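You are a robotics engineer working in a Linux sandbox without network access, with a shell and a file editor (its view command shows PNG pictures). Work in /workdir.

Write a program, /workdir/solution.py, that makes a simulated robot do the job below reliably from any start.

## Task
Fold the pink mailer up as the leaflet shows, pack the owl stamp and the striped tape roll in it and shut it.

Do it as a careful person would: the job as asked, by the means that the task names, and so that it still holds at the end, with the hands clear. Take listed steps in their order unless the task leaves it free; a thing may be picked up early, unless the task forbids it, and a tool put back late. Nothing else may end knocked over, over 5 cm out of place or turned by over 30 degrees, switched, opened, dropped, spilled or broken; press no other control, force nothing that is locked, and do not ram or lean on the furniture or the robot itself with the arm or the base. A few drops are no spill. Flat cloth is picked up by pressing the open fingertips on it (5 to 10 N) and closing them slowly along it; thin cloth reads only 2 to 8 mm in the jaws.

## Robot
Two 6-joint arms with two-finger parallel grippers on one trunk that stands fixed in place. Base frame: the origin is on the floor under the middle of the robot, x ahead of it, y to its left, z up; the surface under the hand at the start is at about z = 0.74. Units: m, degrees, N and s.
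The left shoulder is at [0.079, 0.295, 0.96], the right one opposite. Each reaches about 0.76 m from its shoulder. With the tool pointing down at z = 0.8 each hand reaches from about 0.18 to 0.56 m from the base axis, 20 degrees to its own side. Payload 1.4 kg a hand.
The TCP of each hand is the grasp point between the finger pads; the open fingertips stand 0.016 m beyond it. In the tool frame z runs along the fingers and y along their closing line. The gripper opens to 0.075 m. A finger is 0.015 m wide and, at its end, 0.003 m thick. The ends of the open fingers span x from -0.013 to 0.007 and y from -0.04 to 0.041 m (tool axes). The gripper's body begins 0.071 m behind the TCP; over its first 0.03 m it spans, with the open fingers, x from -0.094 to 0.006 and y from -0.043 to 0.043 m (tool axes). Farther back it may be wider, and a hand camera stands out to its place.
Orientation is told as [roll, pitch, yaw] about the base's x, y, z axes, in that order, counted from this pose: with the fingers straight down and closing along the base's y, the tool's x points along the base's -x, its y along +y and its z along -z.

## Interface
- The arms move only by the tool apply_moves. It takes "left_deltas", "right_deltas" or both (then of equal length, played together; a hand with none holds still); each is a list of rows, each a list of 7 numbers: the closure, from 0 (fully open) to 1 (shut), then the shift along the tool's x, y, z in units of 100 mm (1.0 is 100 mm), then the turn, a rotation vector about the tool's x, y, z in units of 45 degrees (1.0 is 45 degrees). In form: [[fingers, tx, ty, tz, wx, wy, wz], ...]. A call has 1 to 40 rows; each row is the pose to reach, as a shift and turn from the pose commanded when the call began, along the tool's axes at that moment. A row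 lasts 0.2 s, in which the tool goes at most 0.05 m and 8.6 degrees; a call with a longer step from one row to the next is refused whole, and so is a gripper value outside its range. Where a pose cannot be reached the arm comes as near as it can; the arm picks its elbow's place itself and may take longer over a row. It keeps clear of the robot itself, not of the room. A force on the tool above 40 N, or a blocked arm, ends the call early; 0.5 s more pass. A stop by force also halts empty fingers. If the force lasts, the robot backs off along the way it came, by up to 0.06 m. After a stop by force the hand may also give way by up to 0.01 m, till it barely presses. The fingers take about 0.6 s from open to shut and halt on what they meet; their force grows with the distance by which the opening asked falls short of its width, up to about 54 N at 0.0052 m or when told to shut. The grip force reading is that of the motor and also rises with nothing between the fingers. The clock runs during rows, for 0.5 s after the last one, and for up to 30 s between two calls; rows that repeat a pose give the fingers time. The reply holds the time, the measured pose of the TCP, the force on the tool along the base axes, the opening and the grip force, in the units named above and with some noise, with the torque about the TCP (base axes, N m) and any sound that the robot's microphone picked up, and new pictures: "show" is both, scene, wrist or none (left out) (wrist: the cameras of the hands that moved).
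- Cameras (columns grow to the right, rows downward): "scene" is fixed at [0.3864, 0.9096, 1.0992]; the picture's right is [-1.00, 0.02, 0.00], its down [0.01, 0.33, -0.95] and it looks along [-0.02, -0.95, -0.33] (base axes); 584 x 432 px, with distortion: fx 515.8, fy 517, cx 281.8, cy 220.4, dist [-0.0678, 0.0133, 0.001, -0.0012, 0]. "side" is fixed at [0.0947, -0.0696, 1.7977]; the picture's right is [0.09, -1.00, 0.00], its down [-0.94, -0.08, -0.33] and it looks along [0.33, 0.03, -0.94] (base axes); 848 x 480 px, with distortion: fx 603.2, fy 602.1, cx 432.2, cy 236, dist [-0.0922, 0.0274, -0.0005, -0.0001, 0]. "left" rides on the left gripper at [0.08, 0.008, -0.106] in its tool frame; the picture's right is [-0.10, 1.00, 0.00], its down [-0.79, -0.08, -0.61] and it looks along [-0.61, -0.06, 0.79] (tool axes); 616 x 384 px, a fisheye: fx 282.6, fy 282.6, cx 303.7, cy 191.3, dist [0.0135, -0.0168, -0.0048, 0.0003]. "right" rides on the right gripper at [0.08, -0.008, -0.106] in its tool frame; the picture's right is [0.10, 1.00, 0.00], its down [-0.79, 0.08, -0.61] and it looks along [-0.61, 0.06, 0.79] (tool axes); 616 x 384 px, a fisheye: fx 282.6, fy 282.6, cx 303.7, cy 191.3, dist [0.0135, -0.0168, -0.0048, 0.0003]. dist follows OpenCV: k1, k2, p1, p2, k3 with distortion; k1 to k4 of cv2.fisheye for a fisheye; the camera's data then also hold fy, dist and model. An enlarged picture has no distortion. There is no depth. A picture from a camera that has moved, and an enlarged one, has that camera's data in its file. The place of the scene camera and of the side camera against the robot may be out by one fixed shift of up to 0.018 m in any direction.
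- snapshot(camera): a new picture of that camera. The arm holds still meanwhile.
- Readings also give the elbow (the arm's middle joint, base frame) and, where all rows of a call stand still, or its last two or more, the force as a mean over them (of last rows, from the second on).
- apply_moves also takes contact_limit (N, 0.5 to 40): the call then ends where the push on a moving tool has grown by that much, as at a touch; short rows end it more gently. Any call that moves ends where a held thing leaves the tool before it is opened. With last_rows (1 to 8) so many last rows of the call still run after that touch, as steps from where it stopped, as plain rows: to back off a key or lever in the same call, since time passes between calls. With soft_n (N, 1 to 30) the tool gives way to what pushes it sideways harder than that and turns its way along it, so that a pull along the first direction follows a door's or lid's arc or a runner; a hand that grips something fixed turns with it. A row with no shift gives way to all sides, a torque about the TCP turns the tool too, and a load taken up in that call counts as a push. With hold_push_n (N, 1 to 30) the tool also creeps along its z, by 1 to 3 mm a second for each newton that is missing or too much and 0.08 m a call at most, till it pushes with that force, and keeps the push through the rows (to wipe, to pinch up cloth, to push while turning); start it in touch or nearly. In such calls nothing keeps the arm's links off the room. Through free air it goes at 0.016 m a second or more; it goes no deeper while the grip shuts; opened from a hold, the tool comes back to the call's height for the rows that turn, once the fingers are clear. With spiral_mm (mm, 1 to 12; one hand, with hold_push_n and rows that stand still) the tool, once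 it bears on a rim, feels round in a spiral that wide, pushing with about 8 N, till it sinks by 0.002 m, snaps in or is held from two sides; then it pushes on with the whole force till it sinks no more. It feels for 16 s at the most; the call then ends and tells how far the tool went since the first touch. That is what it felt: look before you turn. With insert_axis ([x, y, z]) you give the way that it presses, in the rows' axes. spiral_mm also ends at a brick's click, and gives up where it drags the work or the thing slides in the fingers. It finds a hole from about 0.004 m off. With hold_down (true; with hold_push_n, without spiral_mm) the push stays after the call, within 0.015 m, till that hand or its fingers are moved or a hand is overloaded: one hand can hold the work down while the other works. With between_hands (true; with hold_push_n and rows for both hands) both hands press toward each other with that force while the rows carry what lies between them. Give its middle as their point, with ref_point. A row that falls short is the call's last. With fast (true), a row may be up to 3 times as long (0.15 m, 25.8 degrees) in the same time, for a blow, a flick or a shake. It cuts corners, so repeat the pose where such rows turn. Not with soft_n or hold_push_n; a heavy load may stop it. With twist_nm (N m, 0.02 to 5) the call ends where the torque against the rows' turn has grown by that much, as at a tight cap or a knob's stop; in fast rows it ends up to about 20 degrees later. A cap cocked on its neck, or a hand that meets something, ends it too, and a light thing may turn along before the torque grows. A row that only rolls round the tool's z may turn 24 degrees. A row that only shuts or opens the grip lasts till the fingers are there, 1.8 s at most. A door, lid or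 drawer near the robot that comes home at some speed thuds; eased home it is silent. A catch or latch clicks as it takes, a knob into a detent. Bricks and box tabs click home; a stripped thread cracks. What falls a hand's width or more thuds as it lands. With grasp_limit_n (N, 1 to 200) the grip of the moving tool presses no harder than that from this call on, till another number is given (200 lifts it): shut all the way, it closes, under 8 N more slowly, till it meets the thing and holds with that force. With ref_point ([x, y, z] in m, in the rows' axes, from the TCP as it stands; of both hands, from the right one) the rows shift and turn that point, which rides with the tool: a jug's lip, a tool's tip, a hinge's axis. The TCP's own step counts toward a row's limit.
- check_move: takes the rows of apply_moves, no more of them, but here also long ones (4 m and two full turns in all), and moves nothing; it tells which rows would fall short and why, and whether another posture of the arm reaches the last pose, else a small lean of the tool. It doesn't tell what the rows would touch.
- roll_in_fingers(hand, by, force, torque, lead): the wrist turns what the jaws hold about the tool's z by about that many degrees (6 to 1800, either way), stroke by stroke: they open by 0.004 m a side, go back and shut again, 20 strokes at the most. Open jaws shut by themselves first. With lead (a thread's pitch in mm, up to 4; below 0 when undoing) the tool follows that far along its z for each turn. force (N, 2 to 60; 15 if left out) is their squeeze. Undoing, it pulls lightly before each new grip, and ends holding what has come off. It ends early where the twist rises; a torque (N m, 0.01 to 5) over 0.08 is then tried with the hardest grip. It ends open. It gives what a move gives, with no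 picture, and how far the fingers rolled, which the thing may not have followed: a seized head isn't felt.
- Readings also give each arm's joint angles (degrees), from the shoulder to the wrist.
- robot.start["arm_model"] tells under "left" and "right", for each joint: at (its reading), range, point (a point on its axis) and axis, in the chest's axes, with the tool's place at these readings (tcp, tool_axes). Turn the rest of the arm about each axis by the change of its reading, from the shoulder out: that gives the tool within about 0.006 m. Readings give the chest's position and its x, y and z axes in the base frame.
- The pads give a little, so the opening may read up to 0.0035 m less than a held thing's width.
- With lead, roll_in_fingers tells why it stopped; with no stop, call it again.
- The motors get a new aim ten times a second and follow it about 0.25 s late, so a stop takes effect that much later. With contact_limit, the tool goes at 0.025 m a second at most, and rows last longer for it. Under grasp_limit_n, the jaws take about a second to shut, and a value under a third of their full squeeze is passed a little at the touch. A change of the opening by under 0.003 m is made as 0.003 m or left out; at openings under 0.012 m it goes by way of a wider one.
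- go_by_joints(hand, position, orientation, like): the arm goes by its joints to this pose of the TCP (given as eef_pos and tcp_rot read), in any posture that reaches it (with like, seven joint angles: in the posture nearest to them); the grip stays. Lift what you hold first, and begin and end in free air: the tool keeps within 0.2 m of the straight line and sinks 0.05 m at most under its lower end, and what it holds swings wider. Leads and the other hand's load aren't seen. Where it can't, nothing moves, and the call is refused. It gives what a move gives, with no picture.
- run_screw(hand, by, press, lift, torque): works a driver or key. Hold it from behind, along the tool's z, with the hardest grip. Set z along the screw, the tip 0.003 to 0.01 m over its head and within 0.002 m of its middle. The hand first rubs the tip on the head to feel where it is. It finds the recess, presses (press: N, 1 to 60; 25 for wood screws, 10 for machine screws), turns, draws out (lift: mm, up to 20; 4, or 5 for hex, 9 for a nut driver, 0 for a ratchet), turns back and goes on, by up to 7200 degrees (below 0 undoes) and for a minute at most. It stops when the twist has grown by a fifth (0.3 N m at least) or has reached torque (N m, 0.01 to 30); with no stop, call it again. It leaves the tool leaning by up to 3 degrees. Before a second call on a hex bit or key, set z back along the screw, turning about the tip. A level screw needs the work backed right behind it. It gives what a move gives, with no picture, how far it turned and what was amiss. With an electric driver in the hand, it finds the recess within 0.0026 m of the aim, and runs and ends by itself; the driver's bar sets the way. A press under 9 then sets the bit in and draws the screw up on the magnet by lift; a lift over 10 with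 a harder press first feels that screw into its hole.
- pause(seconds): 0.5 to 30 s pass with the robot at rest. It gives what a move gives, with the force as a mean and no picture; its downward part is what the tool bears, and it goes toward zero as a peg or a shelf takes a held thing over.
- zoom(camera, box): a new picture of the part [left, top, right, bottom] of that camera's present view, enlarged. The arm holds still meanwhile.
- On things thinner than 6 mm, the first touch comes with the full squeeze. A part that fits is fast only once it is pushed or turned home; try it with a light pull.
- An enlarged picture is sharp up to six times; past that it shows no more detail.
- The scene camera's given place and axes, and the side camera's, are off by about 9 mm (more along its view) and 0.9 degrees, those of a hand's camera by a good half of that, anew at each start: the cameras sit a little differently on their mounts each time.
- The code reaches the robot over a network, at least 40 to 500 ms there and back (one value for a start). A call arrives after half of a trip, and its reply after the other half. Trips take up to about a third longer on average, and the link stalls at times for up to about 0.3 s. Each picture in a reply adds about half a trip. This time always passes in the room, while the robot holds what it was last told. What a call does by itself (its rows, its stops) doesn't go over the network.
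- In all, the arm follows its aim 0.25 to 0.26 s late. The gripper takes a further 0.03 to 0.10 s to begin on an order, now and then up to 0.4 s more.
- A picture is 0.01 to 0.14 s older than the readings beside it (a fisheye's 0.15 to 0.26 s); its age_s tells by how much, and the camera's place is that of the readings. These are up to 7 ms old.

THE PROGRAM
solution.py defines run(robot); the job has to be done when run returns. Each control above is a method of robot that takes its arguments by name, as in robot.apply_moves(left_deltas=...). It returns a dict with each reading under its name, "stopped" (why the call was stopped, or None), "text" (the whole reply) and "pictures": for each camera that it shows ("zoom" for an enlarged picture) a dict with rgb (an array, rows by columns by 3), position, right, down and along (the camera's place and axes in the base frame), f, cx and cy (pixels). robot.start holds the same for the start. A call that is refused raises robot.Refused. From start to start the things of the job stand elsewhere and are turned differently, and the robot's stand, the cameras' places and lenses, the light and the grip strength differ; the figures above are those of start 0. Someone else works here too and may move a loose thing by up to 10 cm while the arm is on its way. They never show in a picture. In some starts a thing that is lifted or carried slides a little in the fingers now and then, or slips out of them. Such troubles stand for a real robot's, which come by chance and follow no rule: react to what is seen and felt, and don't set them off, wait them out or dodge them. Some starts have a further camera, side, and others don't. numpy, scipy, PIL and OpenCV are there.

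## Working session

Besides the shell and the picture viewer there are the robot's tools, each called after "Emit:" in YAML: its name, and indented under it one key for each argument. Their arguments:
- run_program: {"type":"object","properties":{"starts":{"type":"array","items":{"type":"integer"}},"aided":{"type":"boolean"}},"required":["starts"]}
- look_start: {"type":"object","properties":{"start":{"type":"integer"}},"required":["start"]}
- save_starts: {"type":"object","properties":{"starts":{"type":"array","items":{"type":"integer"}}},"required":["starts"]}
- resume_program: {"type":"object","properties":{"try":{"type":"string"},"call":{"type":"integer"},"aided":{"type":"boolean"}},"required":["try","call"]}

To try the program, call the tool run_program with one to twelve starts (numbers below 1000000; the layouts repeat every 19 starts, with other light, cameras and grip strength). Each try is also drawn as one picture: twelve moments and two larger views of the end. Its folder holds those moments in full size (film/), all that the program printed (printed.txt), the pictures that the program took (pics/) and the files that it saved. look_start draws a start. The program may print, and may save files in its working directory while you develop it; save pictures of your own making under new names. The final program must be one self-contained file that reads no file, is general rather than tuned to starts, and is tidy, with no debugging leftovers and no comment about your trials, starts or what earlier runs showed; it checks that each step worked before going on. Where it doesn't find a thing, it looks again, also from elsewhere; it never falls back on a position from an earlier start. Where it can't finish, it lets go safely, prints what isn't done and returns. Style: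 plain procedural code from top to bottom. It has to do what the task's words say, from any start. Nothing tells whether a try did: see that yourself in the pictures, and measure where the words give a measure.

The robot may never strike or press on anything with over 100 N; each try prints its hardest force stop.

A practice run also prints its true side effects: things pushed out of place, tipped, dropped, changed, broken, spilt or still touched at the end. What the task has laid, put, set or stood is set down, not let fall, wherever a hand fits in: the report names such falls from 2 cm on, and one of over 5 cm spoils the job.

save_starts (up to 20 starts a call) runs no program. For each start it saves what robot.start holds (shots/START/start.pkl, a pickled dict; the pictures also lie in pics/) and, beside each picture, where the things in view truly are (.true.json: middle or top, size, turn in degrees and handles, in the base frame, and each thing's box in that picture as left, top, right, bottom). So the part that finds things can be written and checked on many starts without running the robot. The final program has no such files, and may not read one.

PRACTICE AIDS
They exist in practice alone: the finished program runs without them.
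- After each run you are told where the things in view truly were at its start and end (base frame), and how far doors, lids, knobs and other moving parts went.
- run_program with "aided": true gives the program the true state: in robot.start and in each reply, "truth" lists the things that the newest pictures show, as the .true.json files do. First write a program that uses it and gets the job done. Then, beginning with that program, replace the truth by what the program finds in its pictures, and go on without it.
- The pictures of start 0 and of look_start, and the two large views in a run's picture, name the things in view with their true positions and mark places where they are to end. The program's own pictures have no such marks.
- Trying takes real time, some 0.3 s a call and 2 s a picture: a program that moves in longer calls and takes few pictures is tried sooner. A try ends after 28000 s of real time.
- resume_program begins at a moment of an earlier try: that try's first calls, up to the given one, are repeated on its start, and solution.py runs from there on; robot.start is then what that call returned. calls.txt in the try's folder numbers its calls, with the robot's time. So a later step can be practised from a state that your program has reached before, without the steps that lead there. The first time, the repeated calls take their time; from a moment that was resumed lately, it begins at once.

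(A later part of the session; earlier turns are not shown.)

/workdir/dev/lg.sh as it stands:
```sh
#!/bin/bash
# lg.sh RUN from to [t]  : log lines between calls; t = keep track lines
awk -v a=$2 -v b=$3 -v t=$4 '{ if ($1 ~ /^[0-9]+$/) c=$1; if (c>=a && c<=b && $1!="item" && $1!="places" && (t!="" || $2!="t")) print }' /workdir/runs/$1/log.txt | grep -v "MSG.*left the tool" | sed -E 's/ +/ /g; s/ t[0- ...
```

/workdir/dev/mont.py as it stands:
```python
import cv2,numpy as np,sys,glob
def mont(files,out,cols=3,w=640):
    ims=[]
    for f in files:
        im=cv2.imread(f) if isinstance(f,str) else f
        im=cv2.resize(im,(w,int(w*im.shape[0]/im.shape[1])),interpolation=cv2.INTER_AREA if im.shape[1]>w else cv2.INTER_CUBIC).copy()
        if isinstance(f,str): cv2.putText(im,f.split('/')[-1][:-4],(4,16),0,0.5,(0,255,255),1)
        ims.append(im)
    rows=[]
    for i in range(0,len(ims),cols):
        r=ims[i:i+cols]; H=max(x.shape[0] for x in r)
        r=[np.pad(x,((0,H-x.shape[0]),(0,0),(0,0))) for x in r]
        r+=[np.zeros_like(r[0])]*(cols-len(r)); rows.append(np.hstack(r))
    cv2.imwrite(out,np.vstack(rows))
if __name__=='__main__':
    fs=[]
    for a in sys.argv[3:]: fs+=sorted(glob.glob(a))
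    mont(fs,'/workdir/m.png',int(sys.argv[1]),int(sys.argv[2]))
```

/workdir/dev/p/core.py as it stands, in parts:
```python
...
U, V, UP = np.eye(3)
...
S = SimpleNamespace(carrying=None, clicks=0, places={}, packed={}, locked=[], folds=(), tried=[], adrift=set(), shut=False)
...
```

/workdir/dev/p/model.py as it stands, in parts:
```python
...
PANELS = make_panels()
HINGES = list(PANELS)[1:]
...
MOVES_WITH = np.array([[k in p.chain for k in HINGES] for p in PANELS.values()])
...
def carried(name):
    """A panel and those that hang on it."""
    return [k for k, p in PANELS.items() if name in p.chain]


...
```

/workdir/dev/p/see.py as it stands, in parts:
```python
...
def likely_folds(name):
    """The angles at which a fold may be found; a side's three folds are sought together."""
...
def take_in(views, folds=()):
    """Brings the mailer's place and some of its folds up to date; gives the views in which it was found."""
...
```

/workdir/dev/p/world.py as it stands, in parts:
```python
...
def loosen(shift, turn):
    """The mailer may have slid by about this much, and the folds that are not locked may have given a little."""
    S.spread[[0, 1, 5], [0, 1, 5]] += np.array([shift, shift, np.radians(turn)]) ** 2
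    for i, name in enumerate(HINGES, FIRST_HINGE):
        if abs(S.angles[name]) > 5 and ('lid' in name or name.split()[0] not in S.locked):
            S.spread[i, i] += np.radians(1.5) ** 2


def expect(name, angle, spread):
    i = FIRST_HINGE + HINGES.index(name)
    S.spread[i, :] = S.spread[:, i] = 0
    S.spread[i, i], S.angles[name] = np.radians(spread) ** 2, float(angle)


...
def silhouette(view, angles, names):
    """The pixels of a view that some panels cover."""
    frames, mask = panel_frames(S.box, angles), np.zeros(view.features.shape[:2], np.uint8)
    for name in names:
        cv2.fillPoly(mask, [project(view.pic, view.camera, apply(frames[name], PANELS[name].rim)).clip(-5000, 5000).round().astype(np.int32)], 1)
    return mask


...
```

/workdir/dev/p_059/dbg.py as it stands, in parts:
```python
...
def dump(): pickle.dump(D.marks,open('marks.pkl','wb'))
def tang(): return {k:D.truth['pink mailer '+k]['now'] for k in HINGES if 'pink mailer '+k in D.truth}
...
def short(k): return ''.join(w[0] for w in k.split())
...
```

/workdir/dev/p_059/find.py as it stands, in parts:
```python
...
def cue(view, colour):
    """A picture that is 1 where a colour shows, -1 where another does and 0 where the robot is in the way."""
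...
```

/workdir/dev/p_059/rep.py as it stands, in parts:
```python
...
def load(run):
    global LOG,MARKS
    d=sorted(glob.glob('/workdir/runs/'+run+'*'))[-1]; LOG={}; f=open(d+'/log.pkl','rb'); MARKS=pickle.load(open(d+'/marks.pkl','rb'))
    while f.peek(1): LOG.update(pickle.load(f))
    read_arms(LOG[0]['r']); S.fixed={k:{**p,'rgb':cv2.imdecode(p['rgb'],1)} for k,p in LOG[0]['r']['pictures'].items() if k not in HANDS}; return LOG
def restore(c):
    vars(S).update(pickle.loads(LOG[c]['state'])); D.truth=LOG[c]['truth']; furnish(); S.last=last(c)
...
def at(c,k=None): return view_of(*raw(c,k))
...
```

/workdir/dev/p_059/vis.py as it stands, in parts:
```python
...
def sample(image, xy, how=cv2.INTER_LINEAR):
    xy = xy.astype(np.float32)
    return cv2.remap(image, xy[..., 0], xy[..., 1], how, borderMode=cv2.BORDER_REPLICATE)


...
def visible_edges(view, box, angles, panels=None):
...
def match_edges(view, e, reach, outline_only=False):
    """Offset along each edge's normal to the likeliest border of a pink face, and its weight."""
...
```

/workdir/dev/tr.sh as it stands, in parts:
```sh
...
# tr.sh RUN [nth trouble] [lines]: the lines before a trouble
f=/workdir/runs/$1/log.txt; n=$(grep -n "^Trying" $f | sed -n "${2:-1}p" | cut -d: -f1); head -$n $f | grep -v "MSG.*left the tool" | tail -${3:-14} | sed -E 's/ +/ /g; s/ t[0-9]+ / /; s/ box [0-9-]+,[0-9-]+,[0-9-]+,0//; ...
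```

```bash
cd /workdir/dev; for r in 86 89; do echo "#### $r"; a=$(grep "MARK fold the front wall" ../runs/060_start$r/log.txt | tail -1 | cut -d' ' -f1); W=190 ./lg.sh 060_start$r $a 9999 | grep -E "see .*\[[0-9 -]+\] *[a-z=0-9. -]*$|MARK|curl_ways|pinched" | sed -E 's/ box [0-9,-]+//' | grep -v "see [lr][0-9./]* e" | head -14; done
```

```text
#### 86
331 == MARK fold the front wall up cpu74 fw=93.3 bw=45 lfe=-34.5 lbe=88.1 liw=16.7 rfe=-33.1 rbe=91.2 riw=15.7
 go right room 43/22 cost 0 [45 32 115 3 54 -41] curl_ways right front ear -0.086 0.033 1 45
386 pinched r[57.4 -53.5 33.7] F[-1.9 0.7 -2.9] o5.3 g58 l[-24.3 -57.2 41] F[1.5 -3.1 -11.9] o2.4 g58 rfe=172
392 == MARK fold the front ears in cpu88 fw=92.7 bw=42.4 lfe=-34.4 lbe=85.6 liw=16.7 rfe=92.5 rbe=91.2 riw=15.6
 go left room 45/20 cost 0 [-15 45 98 62 73 37] curl_ways left front ear -0.086 0.033 -1 30
447 pinched l[-58.6 -52 33.5] F[1.4 0.6 -0.1] o5.7 g9 r[21.8 -59.3 42.3] F[-0.6 -3.4 -12.5] o2.6 g58 lfe=172
453 == MARK fold the front ears in cpu99 fw=92.3 bw=40.5 lfe=91.3 lbe=85.6 liw=16.6 rfe=92.4 rbe=91.1 riw=15.6
 go left room 41/20 cost 3 [-13 50 89 66 72 38] curl_ways left front ear -0.086 0.033 -1 30
484 pinched l[-61 -50.2 33.6] F[1.5 0.8 -0.2] o4.6 g58 r[22.3 -57.5 38.5] F[-0.8 -3.3 -12.4] o2.4 g58 lfe=172
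490 == MARK fold the front ears in cpu101 fw=91.8 bw=40.3 lfe=95.8 lbe=85.6 liw=16.6 rfe=92.4 rbe=91.1 riw=15.6
 go left room 15/15 cost 6 [-4 61 66 79 75 37] curl_ways left front ear -0.086 0.033 -1 30
574 pinched l[-64 -49.5 35.1] F[1.6 3.5 -3.1] o4.4 g58 r[41.3 -57.4 40.6] F[-0.2 -4 -12] o2.4 g58 fw=80.9 lfe=172
580 == MARK fold the front ears in cpu143 fw=92.7 bw=40.2 lfe=100.1 lbe=85.5 liw=16.6 rfe=92.3 rbe=91.1 riw=15.6
 go left room 59/24 cost 9 [-9 43 101 57 68 50] curl_ways left front ear -0.086 0.033 -1 30
#### 89
332 == MARK fold the front wall up cpu59 fw=92.3 bw=44.2 lfe=-29.8 lbe=90.6 liw=15.7 rfe=-31.2 rbe=75.7 riw=15.8
 go left room 35/18 cost 0 [-14 50 89 68 75 35] curl_ways left front ear -0.086 0.033 -1 30
365 pinched l[-59.2 -51.3 34.1] F[0.7 0.4 -0.7] o5.1 g56 r[23 -57.8 41.2] F[0 -3.7 -11.7] o2.5 g56 fw=80.3 lfe=172
370 == MARK fold the front ears in cpu62 fw=91.7 bw=43.6 lfe=92.1 lbe=90.5 liw=15.7 rfe=-31.2 rbe=75.8 riw=15.8
 go right room 42/22 cost 0 [52 25 130 -14 65 -24] curl_ways right front ear -0.086 0.033 1 45
420 pinched r[58.2 -53.5 32.6] F[-2.8 0.3 -3.2] o6.1 g9 l[-23.2 -62.2 38.2] F[0.2 -2.3 -13.1] o2.5 g56 rfe=172
425 == MARK fold the front ears in cpu74 fw=91.5 bw=42.2 lfe=92 lbe=90.5 liw=15.7 rfe=92.5 rbe=75.8 riw=15.8
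 go right room 66/37 cost 1 [53 31 113 11 73 -29] curl_ways right front ear -0.086 0.033 1 30
454 pinched r[61.3 -53.7 32.1] F[-0.5 -0 -2] o5.0 g43 l[-40.4 -58.5 42.2] F[0.3 -2.1 -13] o2.5 g56 rfe=172
459 == MARK fold the front ears in cpu76 fw=91.2 bw=42.1 lfe=92 lbe=90.4 liw=15.7 rfe=97.3 rbe=75.9 riw=15.8
 go right room 54/28 cost 3 [51 26 130 -14 65 -26] curl_ways right front ear -0.086 0.033 1 45
490 pinched r[58.4 -52.7 31.7] F[-1.3 -0 -2.3] o5.1 g56 l[-39.1 -57.4 40.7] F[-0.2 -1.7 -13.8] o2.5 g57 fw=80.5 rfe=172
495 == MARK fold the front ears in cpu78 fw=90.5 bw=42 lfe=92 lbe=90.4 liw=15.7 rfe=99.9 rbe=75.9 riw=15.8
 go right room 58/42 cost 6 [50 26 130 -15 65 -27] curl_ways right front ear -0.086 0.033 1 45
```

```bash
cd /workdir/dev/p; cat vis.py rep.py; cat ev2.py | head -40
```

```text
# ---------------------------------------------------------------- pictures

def given_pose(pic):
    return T(pic['position'], Rot.from_matrix(np.c_[pic['right'], pic['down'], pic['along']]).as_matrix())


def project(pic, camera, points):
    X = (np.atleast_2d(points) - camera[:3, 3]) @ camera[:3, :3]
    if pic.get('model') == 'fisheye':
        r = np.hypot(X[:, 0], X[:, 1])
        angle = np.arctan2(r, X[:, 2])
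        x, y = X[:, :2].T * angle * np.polyval([*pic['dist'][::-1], 1], angle ** 2) / np.maximum(r, 1e-9)
    else:
        x, y = X[:, :2].T / np.maximum(X[:, 2], 1e-3)
        if 'dist' in pic:
            (k1, k2, p1, p2, k3), (x, y) = pic['dist'], np.clip([x, y], -1.5, 1.5)
            r2 = x * x + y * y
            s = np.polyval([k3, k2, k1, 1], r2)
            x, y = x * s + 2 * p1 * x * y + p2 * (r2 + 2 * x * x), y * s + p1 * (r2 + 2 * y * y) + 2 * p2 * x * y
    return np.c_[pic['cx'] + pic['f'] * x, pic['cy'] + pic.get('fy', pic['f']) * y]


def edge_normals(pic, camera, points, along):
    """Pixels of edge points, the edges' normals there, and how the pixels move with the points."""
    at = project(pic, camera, points)
    slopes = np.stack([(project(pic, camera, points + 1e-5 * e) - at) / 1e-5 for e in np.eye(3)], 2)
    t = np.einsum('nij,nj->ni', slopes, along)
    return at, np.c_[t[:, 1], -t[:, 0]] / (np.linalg.norm(t, axis=1)[:, None] + 1e-9), slopes


def sample(image, xy, how=cv2.INTER_LINEAR):
    xy = xy.astype(np.float32)
    return cv2.remap(image, xy[..., 0], xy[..., 1], how, borderMode=cv2.BORDER_REPLICATE)


def covered(frames, eye, points, own, reach=0.995, grow=0.002):
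    """Which sight lines from the eye pass through a panel other than their own."""
    hit = np.zeros(len(points), bool)
    for i, (name, p) in enumerate(PANELS.items()):
        M = frames[name]
        e, X = (eye - M[:3, 3]) @ M[:3, :3], (points - M[:3, 3]) @ M[:3, :3]
        t = (HALF - e[2]) / (X[:, 2] - e[2] + 1e-12)
        Q = e[:2] + t[:, None] * (X[:, :2] - e[:2])
        hit |= ((Q @ p.normals.T - p.limits).max(1) < grow) & (t > 0) & (t < reach) & (own != i)
    return hit


def behind_arms(view, points):
    """Which points the arms hide from a camera."""
    eye = view.camera[:3, 3]
    sight = points - eye
    far = np.linalg.norm(sight, axis=1)[:, None]
    B, r = view.arms - eye, np.tile(BALL_RADII, 2)
    ahead = sight / far @ B.T
    return ((np.sum(B * B, 1) - ahead ** 2 < r * r) & (ahead > r + 0.06) & (ahead < far)).any(1)


def visible_edges(view, box, angles, panels=None):
    frames, eye = panel_frames(box, angles), view.camera[:3, 3]
    M = np.array(list(frames.values()))[EDGE_PANEL]
    P, along, normal = np.einsum('nij,nj->ni', M[:, :3, :3], EDGE_POINTS) + M[:, :3, 3], np.einsum('nij,nj->ni', M[:, :3, :3], EDGE_ALONG), M[:, :3, 2]
    sight = (eye - P) / np.linalg.norm(eye - P, axis=1)[:, None]
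    facing = np.sum(sight * normal, 1)
    P += normal * np.sign(facing)[:, None] * HALF
    fold = np.array([0, *[angles[k] for k in HINGES]])[EDGE_CREASE]
    at = project(view.pic, view.camera, P)
    keep = (np.abs(facing) > 0.12) & ((EDGE_CREASE == 0) | (fold > 50) & (facing < 0)) & (sight @ view.camera[:3, 2] < -0.3)
    keep &= ((at > 3) & (at < np.array(view.pic['rgb'].shape[1::-1]) - 4)).all(1)
    i = np.flatnonzero(keep if panels is None else keep & panels[EDGE_PANEL])
    i = i[~covered(frames, eye, P[i], EDGE_PANEL[i]) & ~behind_arms(view, P[i])]
    P, out = P[i], np.cross(along[i], normal[i])
    at, n, slopes = edge_normals(view.pic, view.camera, P, along[i])
    n *= np.sign(np.einsum('ni,nij,nj->n', n, slopes, out))[:, None]
    return SimpleNamespace(points=P, at=at, normal=n, slopes=slopes, panel=EDGE_PANEL[i], crease=EDGE_CREASE[i] > 0, frames=frames,
                           free=~covered(frames, eye, P + out * 0.006, EDGE_PANEL[i], 10, 0.001))


def features(pic):
    """Brightness, blueness, how pink a pixel is, and whether it shows the robot."""
    plain = 'dist' in pic
    im = cv2.GaussianBlur(pic['rgb'].astype(np.float32), (0, 0), 0.7 if plain else 1.2)
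    logs = np.log(im + 6)
    red, blue = logs[..., 0] - logs[..., 1], logs[..., 2] - logs[..., 1]
    pink = ramp(blue, -0.2, -0.08) * np.maximum(ramp(red, 0.1, 0.16), ramp(im[..., 0], 235, 247)) * ramp(red, 0.85, 0.7) * ramp(im[..., 0], 60, 85)
    dark = ((im[..., 0] < 110) & (red < 0.24) & (blue > -0.17)).astype(np.uint8)
    dark = cv2.dilate(cv2.morphologyEx(dark, cv2.MORPH_OPEN, np.ones((5, 5) if plain else (9, 9), np.uint8)), np.ones((7, 7), np.uint8))
    return np.dstack([logs.mean(2), blue, pink, dark]).astype(np.float32)


def ramp(x, low, high):
    return np.clip((x - low) / (high - low), 0, 1)


def match_edges(view, e, reach, outline_only=False):
    """Offset along each edge's normal to the likeliest border of a pink face, and its weight."""
    s, along = np.arange(-reach - 4, reach + 4.01, 0.5), np.c_[-e.normal[:, 1], e.normal[:, 0]]
    strips = sum(sample(view.features, (e.at + k * along)[:, None] + s[:, None] * e.normal[:, None]) for k in (-1.2, 0, 1.2)) / 3

    def at(k):
        return strips[:, 8 + k:strips.shape[1] - 8 + k]

    change, s = at(2) - at(-2), s[8:-8]
    step = np.hypot(change[..., 0], 1.5 * change[..., 1])
    peak = np.pad((step[:, 1:-1] >= step[:, :-2]) & (step[:, 1:-1] > step[:, 2:]), ((0, 0), (1, 1)))
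    score = peak * ramp(step, 0.04, 0.16) * np.minimum(at(-4), at(-7))[..., 2] * (np.maximum(at(0), at(4))[..., 3] < 0.3)
    score = score * np.where(e.free[:, None], 1 - 0.8 * np.maximum(at(5), at(8))[..., 2], 0. if outline_only else 1.)
    score *= np.exp(-0.5 * (s / (0.7 * reach)) ** 2)
    k, row = np.clip(score.argmax(1), 1, len(s) - 2), np.arange(len(score))
    a, b, c = step[row, k - 1], step[row, k], step[row, k + 1]
    return s[k] + 0.5 * np.clip(0.5 * (a - c) / np.minimum(a - 2 * b + c, -1e-6), -1, 1), score[row, k] * (score[row, k] > 0.12)


FINGER_OUTLINE = np.array([(6.5, 19.57, -40), (6.5, 13.33, -25), (6.5, 7.83, -12), (6.5, 6.34, -5), (6.5, 5.53, 0), (6.5, 4.06, 8), (6.5, 3.01, 14),
                           (6.5, 2.55, 16), (6.5, 0, 16), (-4.56, 0, 16), (-11.84, 0, 8), (-18.36, 0, 0), (-24.85, 0, -10), (-31.31, 0, -20)]) / 1000


def find_mount(h, reply):
    """Where a hand's camera sits on its tool, from the outline of the open fingers, and how much of it fits."""
    pic = reply['pictures'][h]
    given = np.linalg.inv(reading(h, reply)) @ given_pose(pic)
    P, along = [], []
    for s in (-1, 1):
        outline = (FINGER_OUTLINE + HALF_OPEN * V) * [1, s, 1]
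        for a, b, n in zip(outline, outline[1:], [5, 5, 4, 3, 4, 4, 1, 2, 3, 3, 3, 3, 3]):
            P += [a + (b - a) * t for t in (np.arange(n) + 0.5) / n]
            along += [(a - b) * s] * n
    P, red = np.array(P), cv2.GaussianBlur(pic['rgb'][..., 0].astype(np.float32), (0, 0), 0.7)
    prior, x, mount = np.diag(np.repeat([0.004, 0.006], 3) ** -2), np.zeros(6), given
    for reach in (20, 14, 10, 6, 4, 3, 3):
        at, normal, slopes = edge_normals(pic, mount, P, np.array(along))
        s = np.arange(-reach - 1, reach + 1.01, 0.25)
        strips = sample(red, at[:, None] + s[:, None] * normal[:, None], cv2.INTER_CUBIC)
        step = (strips[:, 8:] - strips[:, :-8]) * (strips[:, :-8] < 140)
        offset, found = s[4:-4][step.argmax(1)], step.max(1) > 25
        g = np.einsum('ni,nij->nj', normal, slopes)
        J, dx = -np.c_[g, np.cross(P - mount[:3, 3], g)], np.zeros(6)
        for i in range(6):
            w = found / (1 + ((offset - J @ dx) / max(0.6, reach / 4 * (3 - i))) ** 2)
            dx = np.linalg.solve(J.T @ (J * w[:, None]) + prior, J.T @ (w * offset) - prior @ x)
        x += dx
        mount = nudged(given, x)
    return mount, np.mean(found & (np.abs(offset - J @ dx) < 0.7))


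def nudged(M, x):
    return T(M[:3, 3] + x[:3], rotv(x[3:6]) @ M[:3, :3])
# offline replay of logged pictures: from rep import *; load('052'); v=at(call)
import pickle,glob,sys,os
exec(''.join(open('/workdir/dev/p/%s.py'%k).read() for k in 'core model vis world find see place ops pack main dbg'.split()))
D.pics=False
def load(run):
    global LOG,MARKS
    d=sorted(glob.glob('/workdir/runs/'+run+'*'))[-1]; LOG={}; f=open(d+'/log.pkl','rb'); MARKS=pickle.load(open(d+'/marks.pkl','rb'))
    while f.peek(1): LOG.update(pickle.load(f))
    read_arms(LOG[0]['r']); S.fixed={k:{**p,'rgb':cv2.imdecode(p['rgb'],1)} for k,p in LOG[0]['r']['pictures'].items() if k not in HANDS}; return LOG
def restore(c):
    vars(S).update(pickle.loads(LOG[c]['state'])); D.truth=LOG[c]['truth']; furnish(); S.last=last(c)
def raw(c,k=None):
    r=LOG[c]['r']; k=k or list(r['pictures'])[0]; p=r['pictures'][k]
    return (min(S.fixed,key=lambda n:np.linalg.norm(np.subtract(S.fixed[n]['position'],p['position']))) if k=='zoom' else k),{**p,'rgb':cv2.imdecode(p['rgb'],1)},last(c)
def at(c,k=None): return view_of(*raw(c,k))
def sheet(views,path='/workdir/m.png',w=800):
    ims=[cv2.resize(draw(v),(w,int(w*.62))) for v in views]
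    while len(ims)%2: ims.append(ims[0]*0)
    cv2.imwrite(path,np.vstack([np.hstack(ims[i:i+2]) for i in range(0,len(ims),2)]))
def last(c): return LOG[c].get('last') or (LOG[0]['r'] if c==0 else MARKS[min(k for k in MARKS if k>=c)][3])
# collects scan terms on logged views
exec(open('/workdir/dev/p/rep.py').read())
SH={short(k):k for k in HINGES if 'lid wing' not in k}; SH.update(llw='left lid wing',rlw='right lid wing')
OUT=[]
for run in sys.argv[2:]:
    load(run); d=glob.glob('/workdir/runs/'+run+'*')[-1]; seen=0; sides=0
    for l in open(d+'/log.txt'):
        m=re.match(r'(\d+) see (.*?) e\[.*\] (.*)\[([\d ]+)\] t\d',l)
        if not m: continue
        c,n=int(m[1]),len(m[2].split()); restore(c-n+1)
        ks=[SH[k] for k,a,b in re.findall(r'(\w+):(-?\d+)/(-?[\d.]+)',m[3])]
        folds=[k for k in ks if k in S.folds or k in ('lid',)]; folds=[k for k in folds if k!='tuck flap']
        if any('outer' in k for k in folds):
            sides+=1
            if sides>3: continue
        elif 'lid' not in folds:
            seen+=1
            if seen%3: continue
        views=[at(i) for i in range(c-n+1,c+1)]; ta=tang()
        S.angles.update(ta)
        for k in folds:
            for j in carried(k): expect(j,ta.get(j,S.angles[j]),3)
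        loosen(0.02,5); told=lambda *a:0
        found=take_in(views)
        for k in folds if found else []:
            cand=likely_folds(k); terms=np.zeros((len(cand),7))
            for v in found:
                cm=(v.pic['f']*0.01/np.linalg.norm(v.camera[:3,3]-S.box[:3,3]-0.05*UP))**2
                cu=cue(v,'pink'); free=(1-silhouette(v,S.angles,set(PANELS)-set(carried(k))))/cm
                dark=v.pic['rgb'].max(2)<np.median(v.pic['rgb'].max(2)[cu>0.5])*0.55
                p1,p2=cu*free,np.where(dark&(cu<0),0,cu)*free
                for i,a in enumerate(cand):
                    A={**S.angles,**a}; e=visible_edges(v,S.box,A,MOVES_WITH[:,HINGES.index(k)]); s=silhouette(v,A,carried(k))>0
                    terms[i,5:]+=p1[s].sum(),p2[s].sum()
                    if len(e.points):
                        o,w=match_edges(v,e,4); g=w*np.exp(-0.5*(o/2.5)**2); vis=sample(v.features,e.at[None])[0,:,3]<0.3
                        terms[i,:5]+=g[e.crease].sum(),g[~e.crease&e.free].sum(),g[~e.crease&~e.free].sum(),(vis&~e.crease&e.free).sum(),(vis&~e.crease&~e.free).sum()
            OUT.append((run,c,k,cand,ta,terms)); pickle.dump(OUT,open(sys.argv[1],'wb'))
```

```bash
cd /workdir/dev; for r in 86 89; do echo "#### $r"; grep -E "^(45[0-9]|49[0-5]|42[0-5]|58[0-1]) see" ../runs/060_start$r/log.txt | sed -E 's/ +/ /g; s/ box [0-9,-]+//' | cut -c1-150; done; python3 mont.py 2 700 '/workdir/runs/060_start86/v0453_*' '/workdir/runs/060_start89/v0425_*'; ls ../runs/060_start86/v0453_* ../runs/060_start89/v0425_*
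```

```text
#### 86
424 see r0.96/0.87 sc0.98/0.98 si0.93/0.94 l0.98/0.98 e[-16 11 1] t777
453 see l0.92/0.93 sc0.91/0.91 si0.89/0.90 r0.96/0.96 e[-15 10 1] lfe:-1/91.3 [19] t816 fw=92.3 lfe=91.3
456 see r0.96/0.96 e[-15 10 1] lfe:-1/91.3 t825
490 see l0.96/0.96 sc0.95/0.95 si0.87/0.88 r0.95/0.92 e[-15 11 1] lfe:-2/95.8 [20] t873 fw=91.8 lfe=95.8
580 see l0.98/0.98 sc0.94/0.95 si0.98/0.97 r0.84/0.95 e[-14 10 1] lfe:-1/100.1 [16] t1030 fw=92.7 lfe=100.1
#### 89
425 see r0.81/0.80 sc0.99/0.99 l0.74/0.70 e[-12 5 1] lbe:95/90.5 rfe:-2/92.5 [9] t801 fw=91.5 rfe=92.5
459 see r0.73/0.75 sc0.99/0.98 l0.97/0.85 e[-12 4 1] lbe:94/90.4 rfe:-9/97.3 [13] t860 fw=91.2 rfe=97.3
495 see r0.83/0.84 sc0.98/0.98 l0.95/0.86 e[-12 4 2] rfe:-2/99.9 [9] t915 fw=90.5 rfe=99.9
../runs/060_start86/v0453_left.jpg
../runs/060_start86/v0453_right.jpg
../runs/060_start86/v0453_scene.jpg
../runs/060_start86/v0453_side.jpg
../runs/060_start89/v0425_left.jpg
../runs/060_start89/v0425_right.jpg
../runs/060_start89/v0425_scene.jpg
```

View /workdir/m.png

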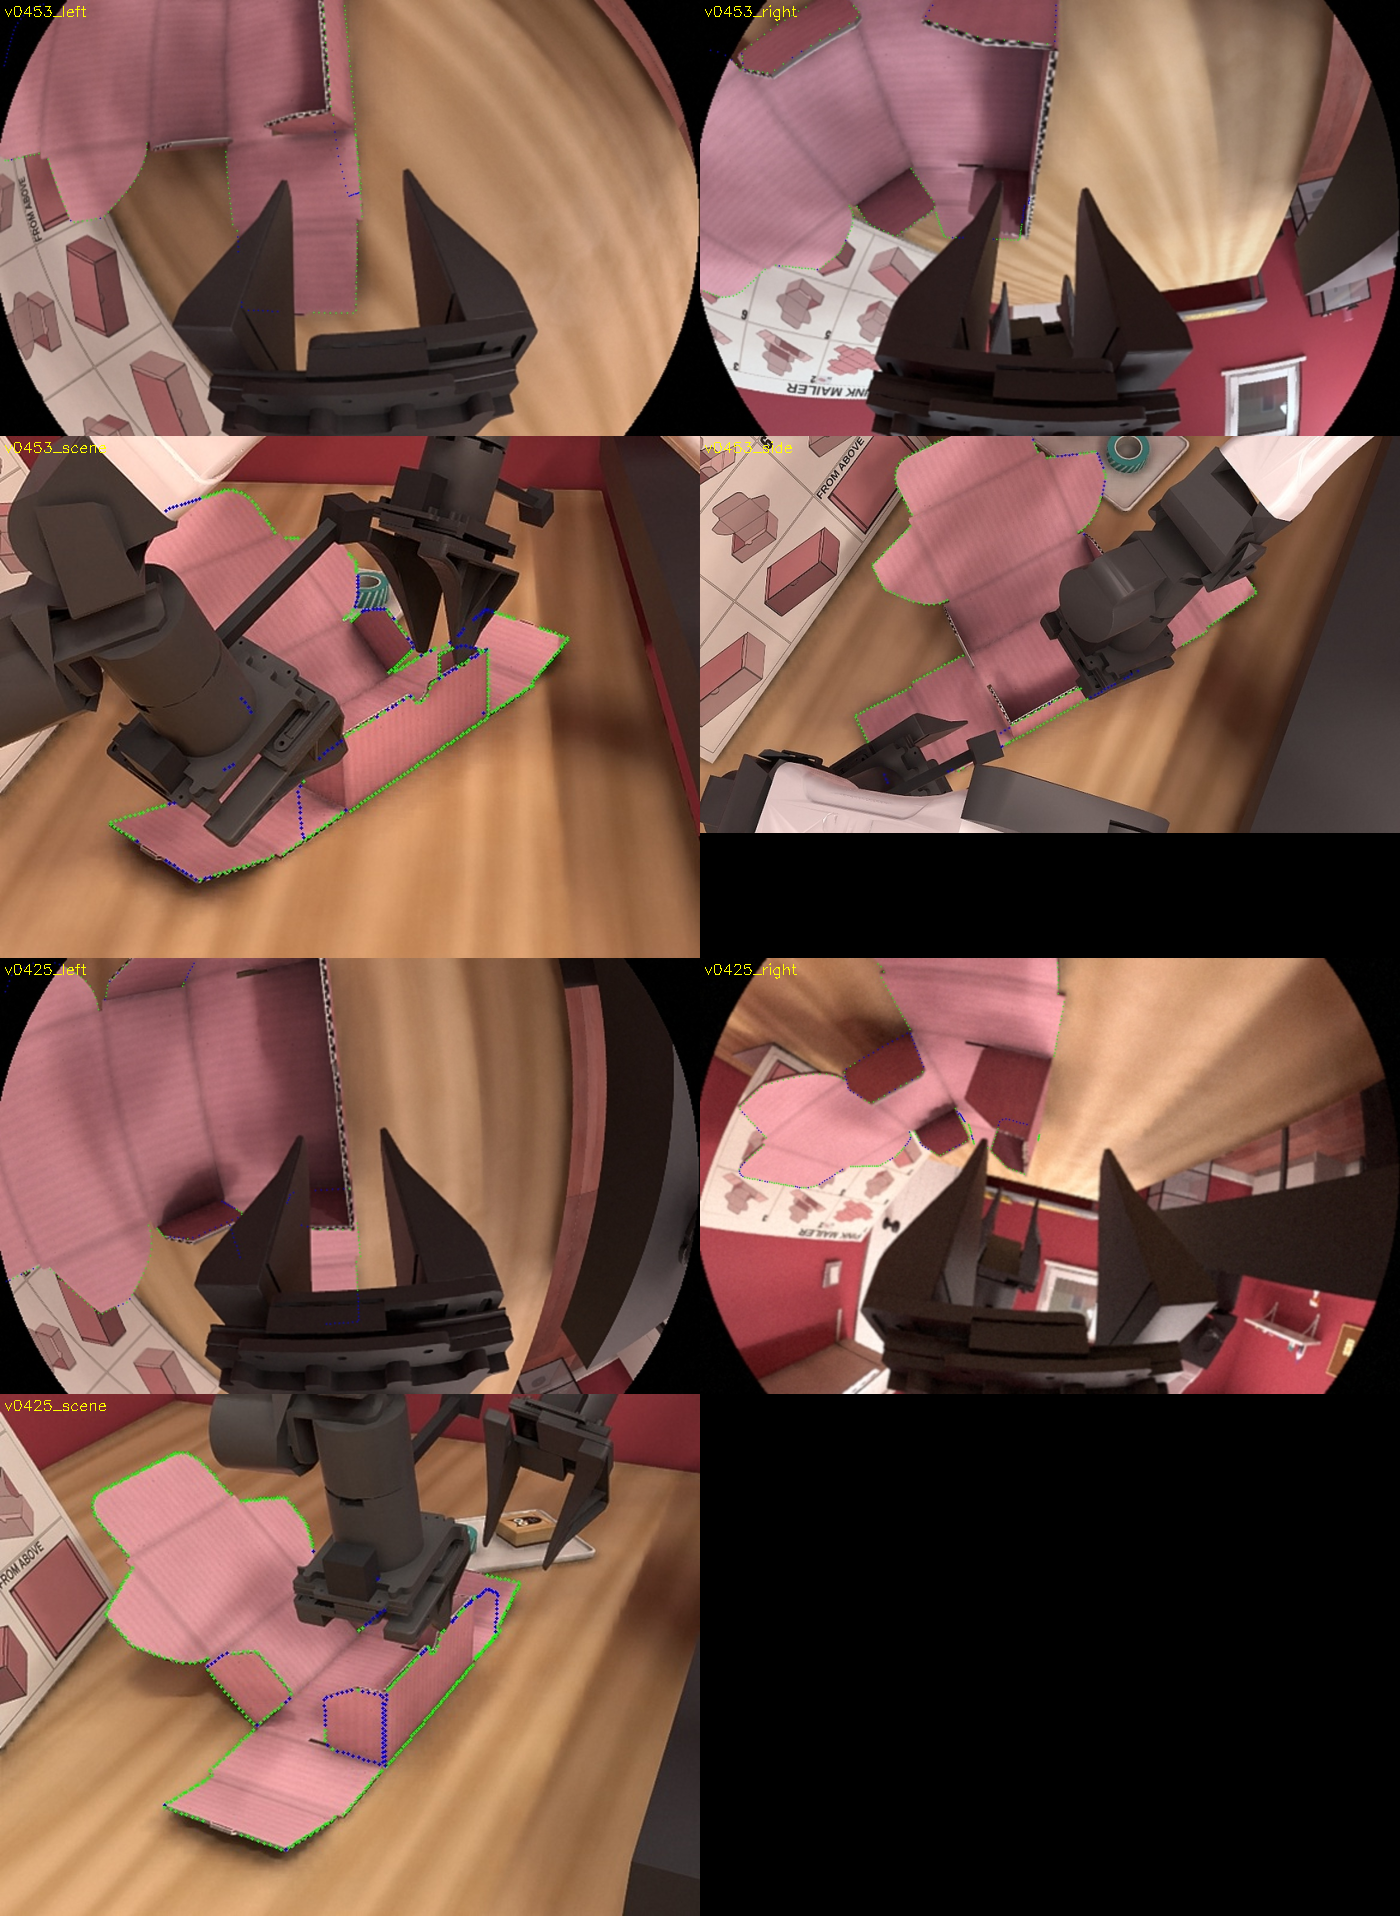

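```bash
cd /workdir/dev/p; cp -r ../p ../p_060; cat > ev4.py <<'E'
# collects scan terms on logged views: own edges, masked edges, area
exec(open('/workdir/dev/p/rep.py').read())
SH={short(k):k for k in HINGES if 'lid wing' not in k}; SH.update(llw='left lid wing',rlw='right lid wing')
OUT=[]
for run in sys.argv[2:]:
    load(run); d=glob.glob('/workdir/runs/'+run+'*')[-1]; cnt={}
    for l in open(d+'/log.txt'):
        m=re.match(r'(\d+) see (.*?) e\[.*\] (.*)\[([-\d ]+)\] t\d',l)
        if not m: continue
        c,n=int(m[1]),len(m[2].split()); restore(c-n+1); before=dict(S.angles)
        ks=[SH[k] for k,a,b in re.findall(r'(\w+):(-?\d+)/(-?[\d.]+)',m[3])]
        folds=[k for k in ks if k in S.folds or k in ('lid',)]; folds=[k for k in folds if k!='tuck flap']
        key=folds and folds[-1].replace('left ','').replace('right ',''); cnt[str(key)]=cnt.get(str(key),0)+1
        if cnt[str(key)]>(4 if 'ear' in str(key) or 'wing' in str(key) else 2): continue
        views=[at(i) for i in range(c-n+1,c+1)]; ta=tang()
        for k in folds:
            for j in carried(k): expect(j,ta.get(j,S.angles[j]),3)
        loosen(0.02,5); told=lambda *a:0
        found=take_in(views)
        for k in folds if found else []:
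            cand=likely_folds(k); terms=np.zeros((len(cand),4))
            for v in found:
                cm=(v.pic['f']*0.01/np.linalg.norm(v.camera[:3,3]-S.box[:3,3]-0.05*UP))**2
                rest=silhouette(v,S.angles,set(PANELS)-set(carried(k))); p1=cue(v,'pink')*(1-rest)/cm
                rim=cv2.morphologyEx(rest,cv2.MORPH_GRADIENT,np.ones((9,9),np.uint8))
                for i,a in enumerate(cand):
                    A={**S.angles,**a}; e=visible_edges(v,S.box,A,MOVES_WITH[:,HINGES.index(k)])
                    terms[i,3]+=cv2.mean(p1*silhouette(v,A,carried(k)))[0]*p1.size
                    if len(e.points):
                        o,w=match_edges(v,e,4); g=w*np.exp(-0.5*(o/2.5)**2); ok=~e.crease&(sample(rim,e.at[None],cv2.INTER_NEAREST)[0]==0)
                        s=np.where(e.free,g,0.5*g-0.1); terms[i,:3]+=s[~e.crease].sum(),s[ok].sum(),(ok&e.free&(sample(v.features,e.at[None])[0,:,3]<0.3)).sum()
            OUT.append((run,c,k,cand,ta,before,terms)); pickle.dump(OUT,open(sys.argv[1],'wb'))
E
export OMP_NUM_THREADS=1 OPENBLAS_NUM_THREADS=1
(python3 ev4.py /tmp/e4a.pkl 060_start86 060_start76 060_start78 060_start79 060_start81 060_start84 > /tmp/e4a.log 2>&1 &) ; (python3 ev4.py /tmp/e4b.pkl 060_start89 060_start85 060_start88 060_start91 060_start93 060_start94 > /tmp/e4b.log 2>&1 &)
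cd ..; a=$(grep "MARK pack" ../runs/060_start79/log.txt | tail -1 | cut -d' ' -f1); W=170 ./lg.sh 060_start79 $a 9999 t | sed -E 's/ box [0-9-]+,[0-9-]+,[0-9-]+,0//' | grep -v -E "see [lr][0-9./]* e" | awk '/go .*curl_ways/{p=1} p' | awk '/Trying/{n++} n<1' | grep -v -E "^ (move|tray)|carry_ways|carried" | cut -c1-150
```

```text
 go right room 45/38 cost 0 [25 44 81 29 34 -57] curl_ways right lid wing 0.174 0.038 1 60
666 t [115 55 124] r[115.1 55.8 122.8] F[0.5 -0.3 0.2] o56.1 g0 rlw=2.3
667 t [114 47 124] r[112.9 48.7 126.7] F[0 -0.7 -0.2] o55.9 g0 rlw=9.1
668 t [112 40 125] r[111.4 41.5 127] F[0 -1.6 -0.6] o55.9 g0 tf=-1.5 rlw=14.2
669 t [108 33 125] r[109.5 36.3 126.8] F[-1.2 -1.8 -1.1] o55.9 g0 bw=90.1 rlw=20.7
670 t [103 26 125] r[102.4 25.4 125.1] F[-1.5 -1.5 -0.9] o55.9 g0 fw=90.6 rlw=40.8
671 t [97 21 125] r[95.5 16.9 122.4] F[-1.3 -1.2 -0.1] o55.9 g0 rlw=57.3
672 t [90 18 125] r[87.9 13.2 122.2] F[-1.1 -0.6 0.6] o55.9 g0 rlw=70.1
673 t [82 16 125] r[82.6 16.1 124.9] F[-2 -0 0.1] o56.1 g0 rlw=76.9
674 t [74 16 125] r[72.6 17.9 126.3] F[-1.5 -0.1 0.3] o56.1 g0 rlw=93.6
675 t [66 17 125] r[62 12.8 125.8] F[-0.9 0.2 0.7] o40.9 g0 rlw=108.6
676 t [59 20 125] r[57.9 16.9 128.5] F[-2.1 1 -0.4] o38.1 g0 rlw=116.6
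677 t [52 24 125] r[51.5 21.4 126.8] F[-1.8 1.1 -0.7] o31.2 g0 rlw=129
678 t [47 30 125] r[47.9 30.5 126.5] F[-2 1 -1.2] o24.6 g0 tf=-1 rlw=142.7
679 t [42 38 125] r[44.5 37.8 125.5] F[-2.1 1.1 -1.7] o16.9 g1 l=-0.7 rlw=156.6
680 pinched r[44.2 51.3 124.1] F[-2 1.5 -2.5] o5.7 g51 l[-20.3 55.4 196.8] F[0.4 -0.2 -2] o2.2 g50 l=-0.1 rlw=172
685 see r0.78/0.81 sc0.90/0.90 l0.64/0.71 e[-3 -1 -0] fw:94/90.6 lwt:89/82.9 liw:92/96.4 rwt:87/91.3 rlw:91/92.9 [41] l=-0.9 rlw=92.9
685 == MARK fold the lid wings cpu161 fw=90.6 bw=90.1 tf=-1.2 lfe=89.5 lbe=89.5 low=89.6 lwt=82.9 liw=96.4 rfe=89.5 rbe=89.4 row=89.6 rwt=91.3 riw=88 
 go right room 44/41 cost 5 [39 42 59 52 52 -48] clamp_ways tuck flap 0.04 1 -45 2 180
688 see r?0.00/0.54 e[-3 -1 -0] fw:94/90.6 lwt:89/82.9 liw:92/96.4 rwt:87/91.3
690 see sc0.94/0.94 l0.98/0.98 e[-4 -1 -0] fw:94/90.6 lwt:89/82.9 liw:92/96.4 rwt:88/91.3
695 hold r[41.4 55.3 195.9] F[0 -0.1 -1.6] o2.2 g50
698 see r?0.64/0.43 sc0.92/0.93 l0.98/0.98 e[-3 -0 0] fw:95/90.6 lwt:89/82.9 liw:92/96.4 rwt:88/91.3 rlw:90/92.9
 go left room 48/41 cost 0 [-13 32 98 55 60 82] curl_ways left lid wing 0.174 0.038 -1 30
704 t [-114 55 124] l[-114.3 57 124.5] F[0.1 -0.1 0.5] o55.7 g0 llw=2.1
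705 t [-114 47 124] l[-112 47.9 127.6] F[0 -0.8 -0.3] o55.7 g0 tf=-1.7 llw=10.2
706 t [-112 39 125] l[-110.5 43.5 127.1] F[0.1 -1.5 -0.7] o55.4 g0 llw=14.7
707 t [-108 32 125] l[-107.4 36.2 127.2] F[0.5 -2.4 -1.1] o55.4 g0 tf=-2.3 llw=22.3
708 t [-103 26 125] l[-102.6 27.2 126.6] F[1.1 -2.3 -1.7] o55.4 g0 llw=40.4
709 t [-97 21 125] l[-95.4 18.9 124.5] F[0.8 -1.9 -1] o55.7 g0 llw=59.7
710 t [-90 18 125] l[-89.1 10.9 121.8] F[0.6 -1 0.3] o55.7 g0 llw=73.6
711 t [-82 16 125] l[-81.6 12 124.2] F[1.3 0 0.2] o55.7 g0 llw=84.5
712 t [-74 15 125] l[-75.1 16 124.3] F[2.1 0.5 0.2] o55.9 g0 llw=95.1
713 t [-66 17 125] l[-65.9 15.6 125] F[2.2 0.3 0.1] o40.3 g0 llw=109.5
714 t [-59 20 125] l[-58.8 18.4 125] F[2.1 0.4 0] o36.3 g0 llw=121.2
715 t [-52 24 125] l[-51.9 23 125] F[1.8 0.4 0.1] o31.7 g0 tf=-1.8 llw=133.1
716 t [-47 30 125] l[-47.7 28.7 125.3] F[1.9 0.5 -0.5] o24.9 g0 llw=144
717 t [-42 38 125] l[-42.8 37.3 124.8] F[1.7 0.8 -0.8] o16.9 g0 llw=159.3
718 pinched l[-42.7 49.3 124.5] F[1.6 1.2 -2] o6.4 g51 r[42.8 55.8 193.5] F[-0.1 0.1 -1.6] o2.2 g51 box 359,132,-83,1 l=0.4 llw=172
723 see l0.98/0.54 sc0.94/0.94 r0.65/0.78 e[-4 1 1] fw:94/90.5 lwt:89/82.9 liw:92/96.4 llw:92/93.1 rwt:88/91.2 [22] l=-0.9 llw=93.1
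723 == MARK fold the lid wings cpu163 fw=90.5 bw=90.1 tf=-1.4 lfe=89.5 lbe=89.5 low=89.6 lwt=82.9 liw=96.4 llw=93.1 rfe=89.5 rbe=89.4 row=89.6 rwt=91.
740 see l0.85/0.87 sc0.82/0.82 r0.83/0.87 e[-5 1 1] fw:95/91 lwt:89/83 liw:92/96.3 rwt:88/91.1 l=-1.5
 go right room 23/23 cost 1 [43 61 36 29 56 -18] bend_ways -0.05 1 -60 104
746 clamped r[-50.4 60.7 201.3] F[-0.9 0 -0.7] o2.0 g51 box 423,180,-101,1 tf=-0.8
748 turned r[-50.5 47.8 156.6] F[-1.2 2 -4.8] o2.2 g51 fw=90.7 l=5.2 tf=98.2
749 waited r[-50.1 48.7 156.6] F[-1.1 1.9 -4.9] o2.2 g52 l=4.5 tf=98.7
753 see r0.88/0.65 sc0.87/0.91 l0.94/0.88 e[-6 1 0] fw:94/90.5 l:3/1.2 lwt:89/83 liw:92/96.3 rwt:88/91.1 [65] l=1.2 tf=58.3
753 == MARK fold the tuck flap cpu185 fw=90.5 bw=89.9 l=1.2 tf=58.3 lfe=89.5 lbe=89.5 low=89.6 lwt=83 liw=96.3 llw=93 rfe=89.5 rbe=89.4 row=89.6 rwt=9
759 see l?0.05/0.33 e[-6 1 0] fw:94/90.5 lwt:89/83 liw:92/96.3 rwt:88/91.1
761 see sc0.93/0.93 r0.76/0.76 e[-6 1 0] fw:94/90.5 lwt:89/83 liw:92/96.3 rwt:88/91.1
774 see l?0.03/0.15 sc0.94/0.93 r0.78/0.79 e[-5 1 1] lwt:89/83.1 liw:92/96.2 tf=57.8
776 see l?0.30/0.48 e[-5 2 0] lwt:89/83.1 liw:92/96.2 rlw:90/73.2 rlw=73.2
778 see sc0.95/0.95 r0.91/0.91 e[-5 1 0] lwt:89/83.1 liw:92/96.2 rlw:90/73.2
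790 see l0.64/0.58 sc0.95/0.95 r0.86/0.84 e[-4 0 0] fw:94/91.1 lwt:89/83.1 liw:92/96.2 rlw:90/73.7
 go right room 32/32 cost 3 [44 50 47 56 70 -8] close_ways 0.015 1 30 0.045
796 t [15 17 182] r[13.8 17.3 184.5] F[-0.5 0.1 -0.1] o75.0 g0 l=2.1 tf=62.2
797 t [15 5 174] r[14 6.7 175.2] F[0.2 0.1 -1] o75.0 g0 l=5.9 tf=70.4
798 t [15 -3 164] r[14.4 -2.9 163.7] F[0.2 0.1 -1.4] o75.0 g0 l=9.9 tf=81.6
799 t [15 -9 150] r[14.6 -8.9 150.7] F[0.1 0.2 -2.7] o62.0 g0 fw=90.7 bw=91.2 l=13.8 tf=95.3
800 t [15 -7 142] r[14.6 -8.2 143.7] F[-0.3 0.3 -3.6] o51.3 g1 l=14.5 tf=104.1
801 t [15 -4 135] r[15 -5.5 133.4] F[0.3 0.5 -3.4] o44.4 g0 l=15.2 tf=117.3
802 t [15 -2 129] r[14.9 -1.4 130.4] F[-0.2 0.3 -4.5] o38.9 g1 l=13.6 tf=126.5
803 t [15 -11 120] r[14.6 -6 121.5] F[-0.6 -0.2 -5.1] o39.2 g2 l=17.5 tf=132.2
804 t [15 -19 109] r[13.7 -8.1 110.8] F[-0.8 -1.2 -5.7] o39.2 g2 l=18.6 tf=137.4
805 t [15 -26 98] r[12.5 -15.4 100.9] F[-0.4 -2.2 -5.9] o39.4 g3 tf=140.6
806 t [15 -31 87] r[17.7 -34.6 82.9] F[-0 -1.6 -5.6] o40.5 g3 l=14.5 tf=137.4
807 t [15 -37 76] r[17.7 -39.7 77.6] F[-1.1 -0.7 -6.7] o44.0 g2 l=18.9 tf=131.8
808 t [15 -41 69] r[17 -40.3 75.1] F[-2.5 -0.3 -9] o44.2 g4 l=20.4 tf=131.1 rwt=94.8 riw=84.6
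809 t [15 -44 69] r[16.8 -38 78.4] F[-4.3 -1.6 -12.4] o44.4 g5 l=16.9 tf=130.6
810 t [15 -1 78] r[16.5 3.2 91.9] F[-6.7 -3 -16.4] o59.0 g2 l=13 tf=103.9
811 t [15 -2 73] r[15.7 4.2 92.1] F[-9.5 -4 -20.3] o58.7 g2 l=8.1 tf=101.5
```

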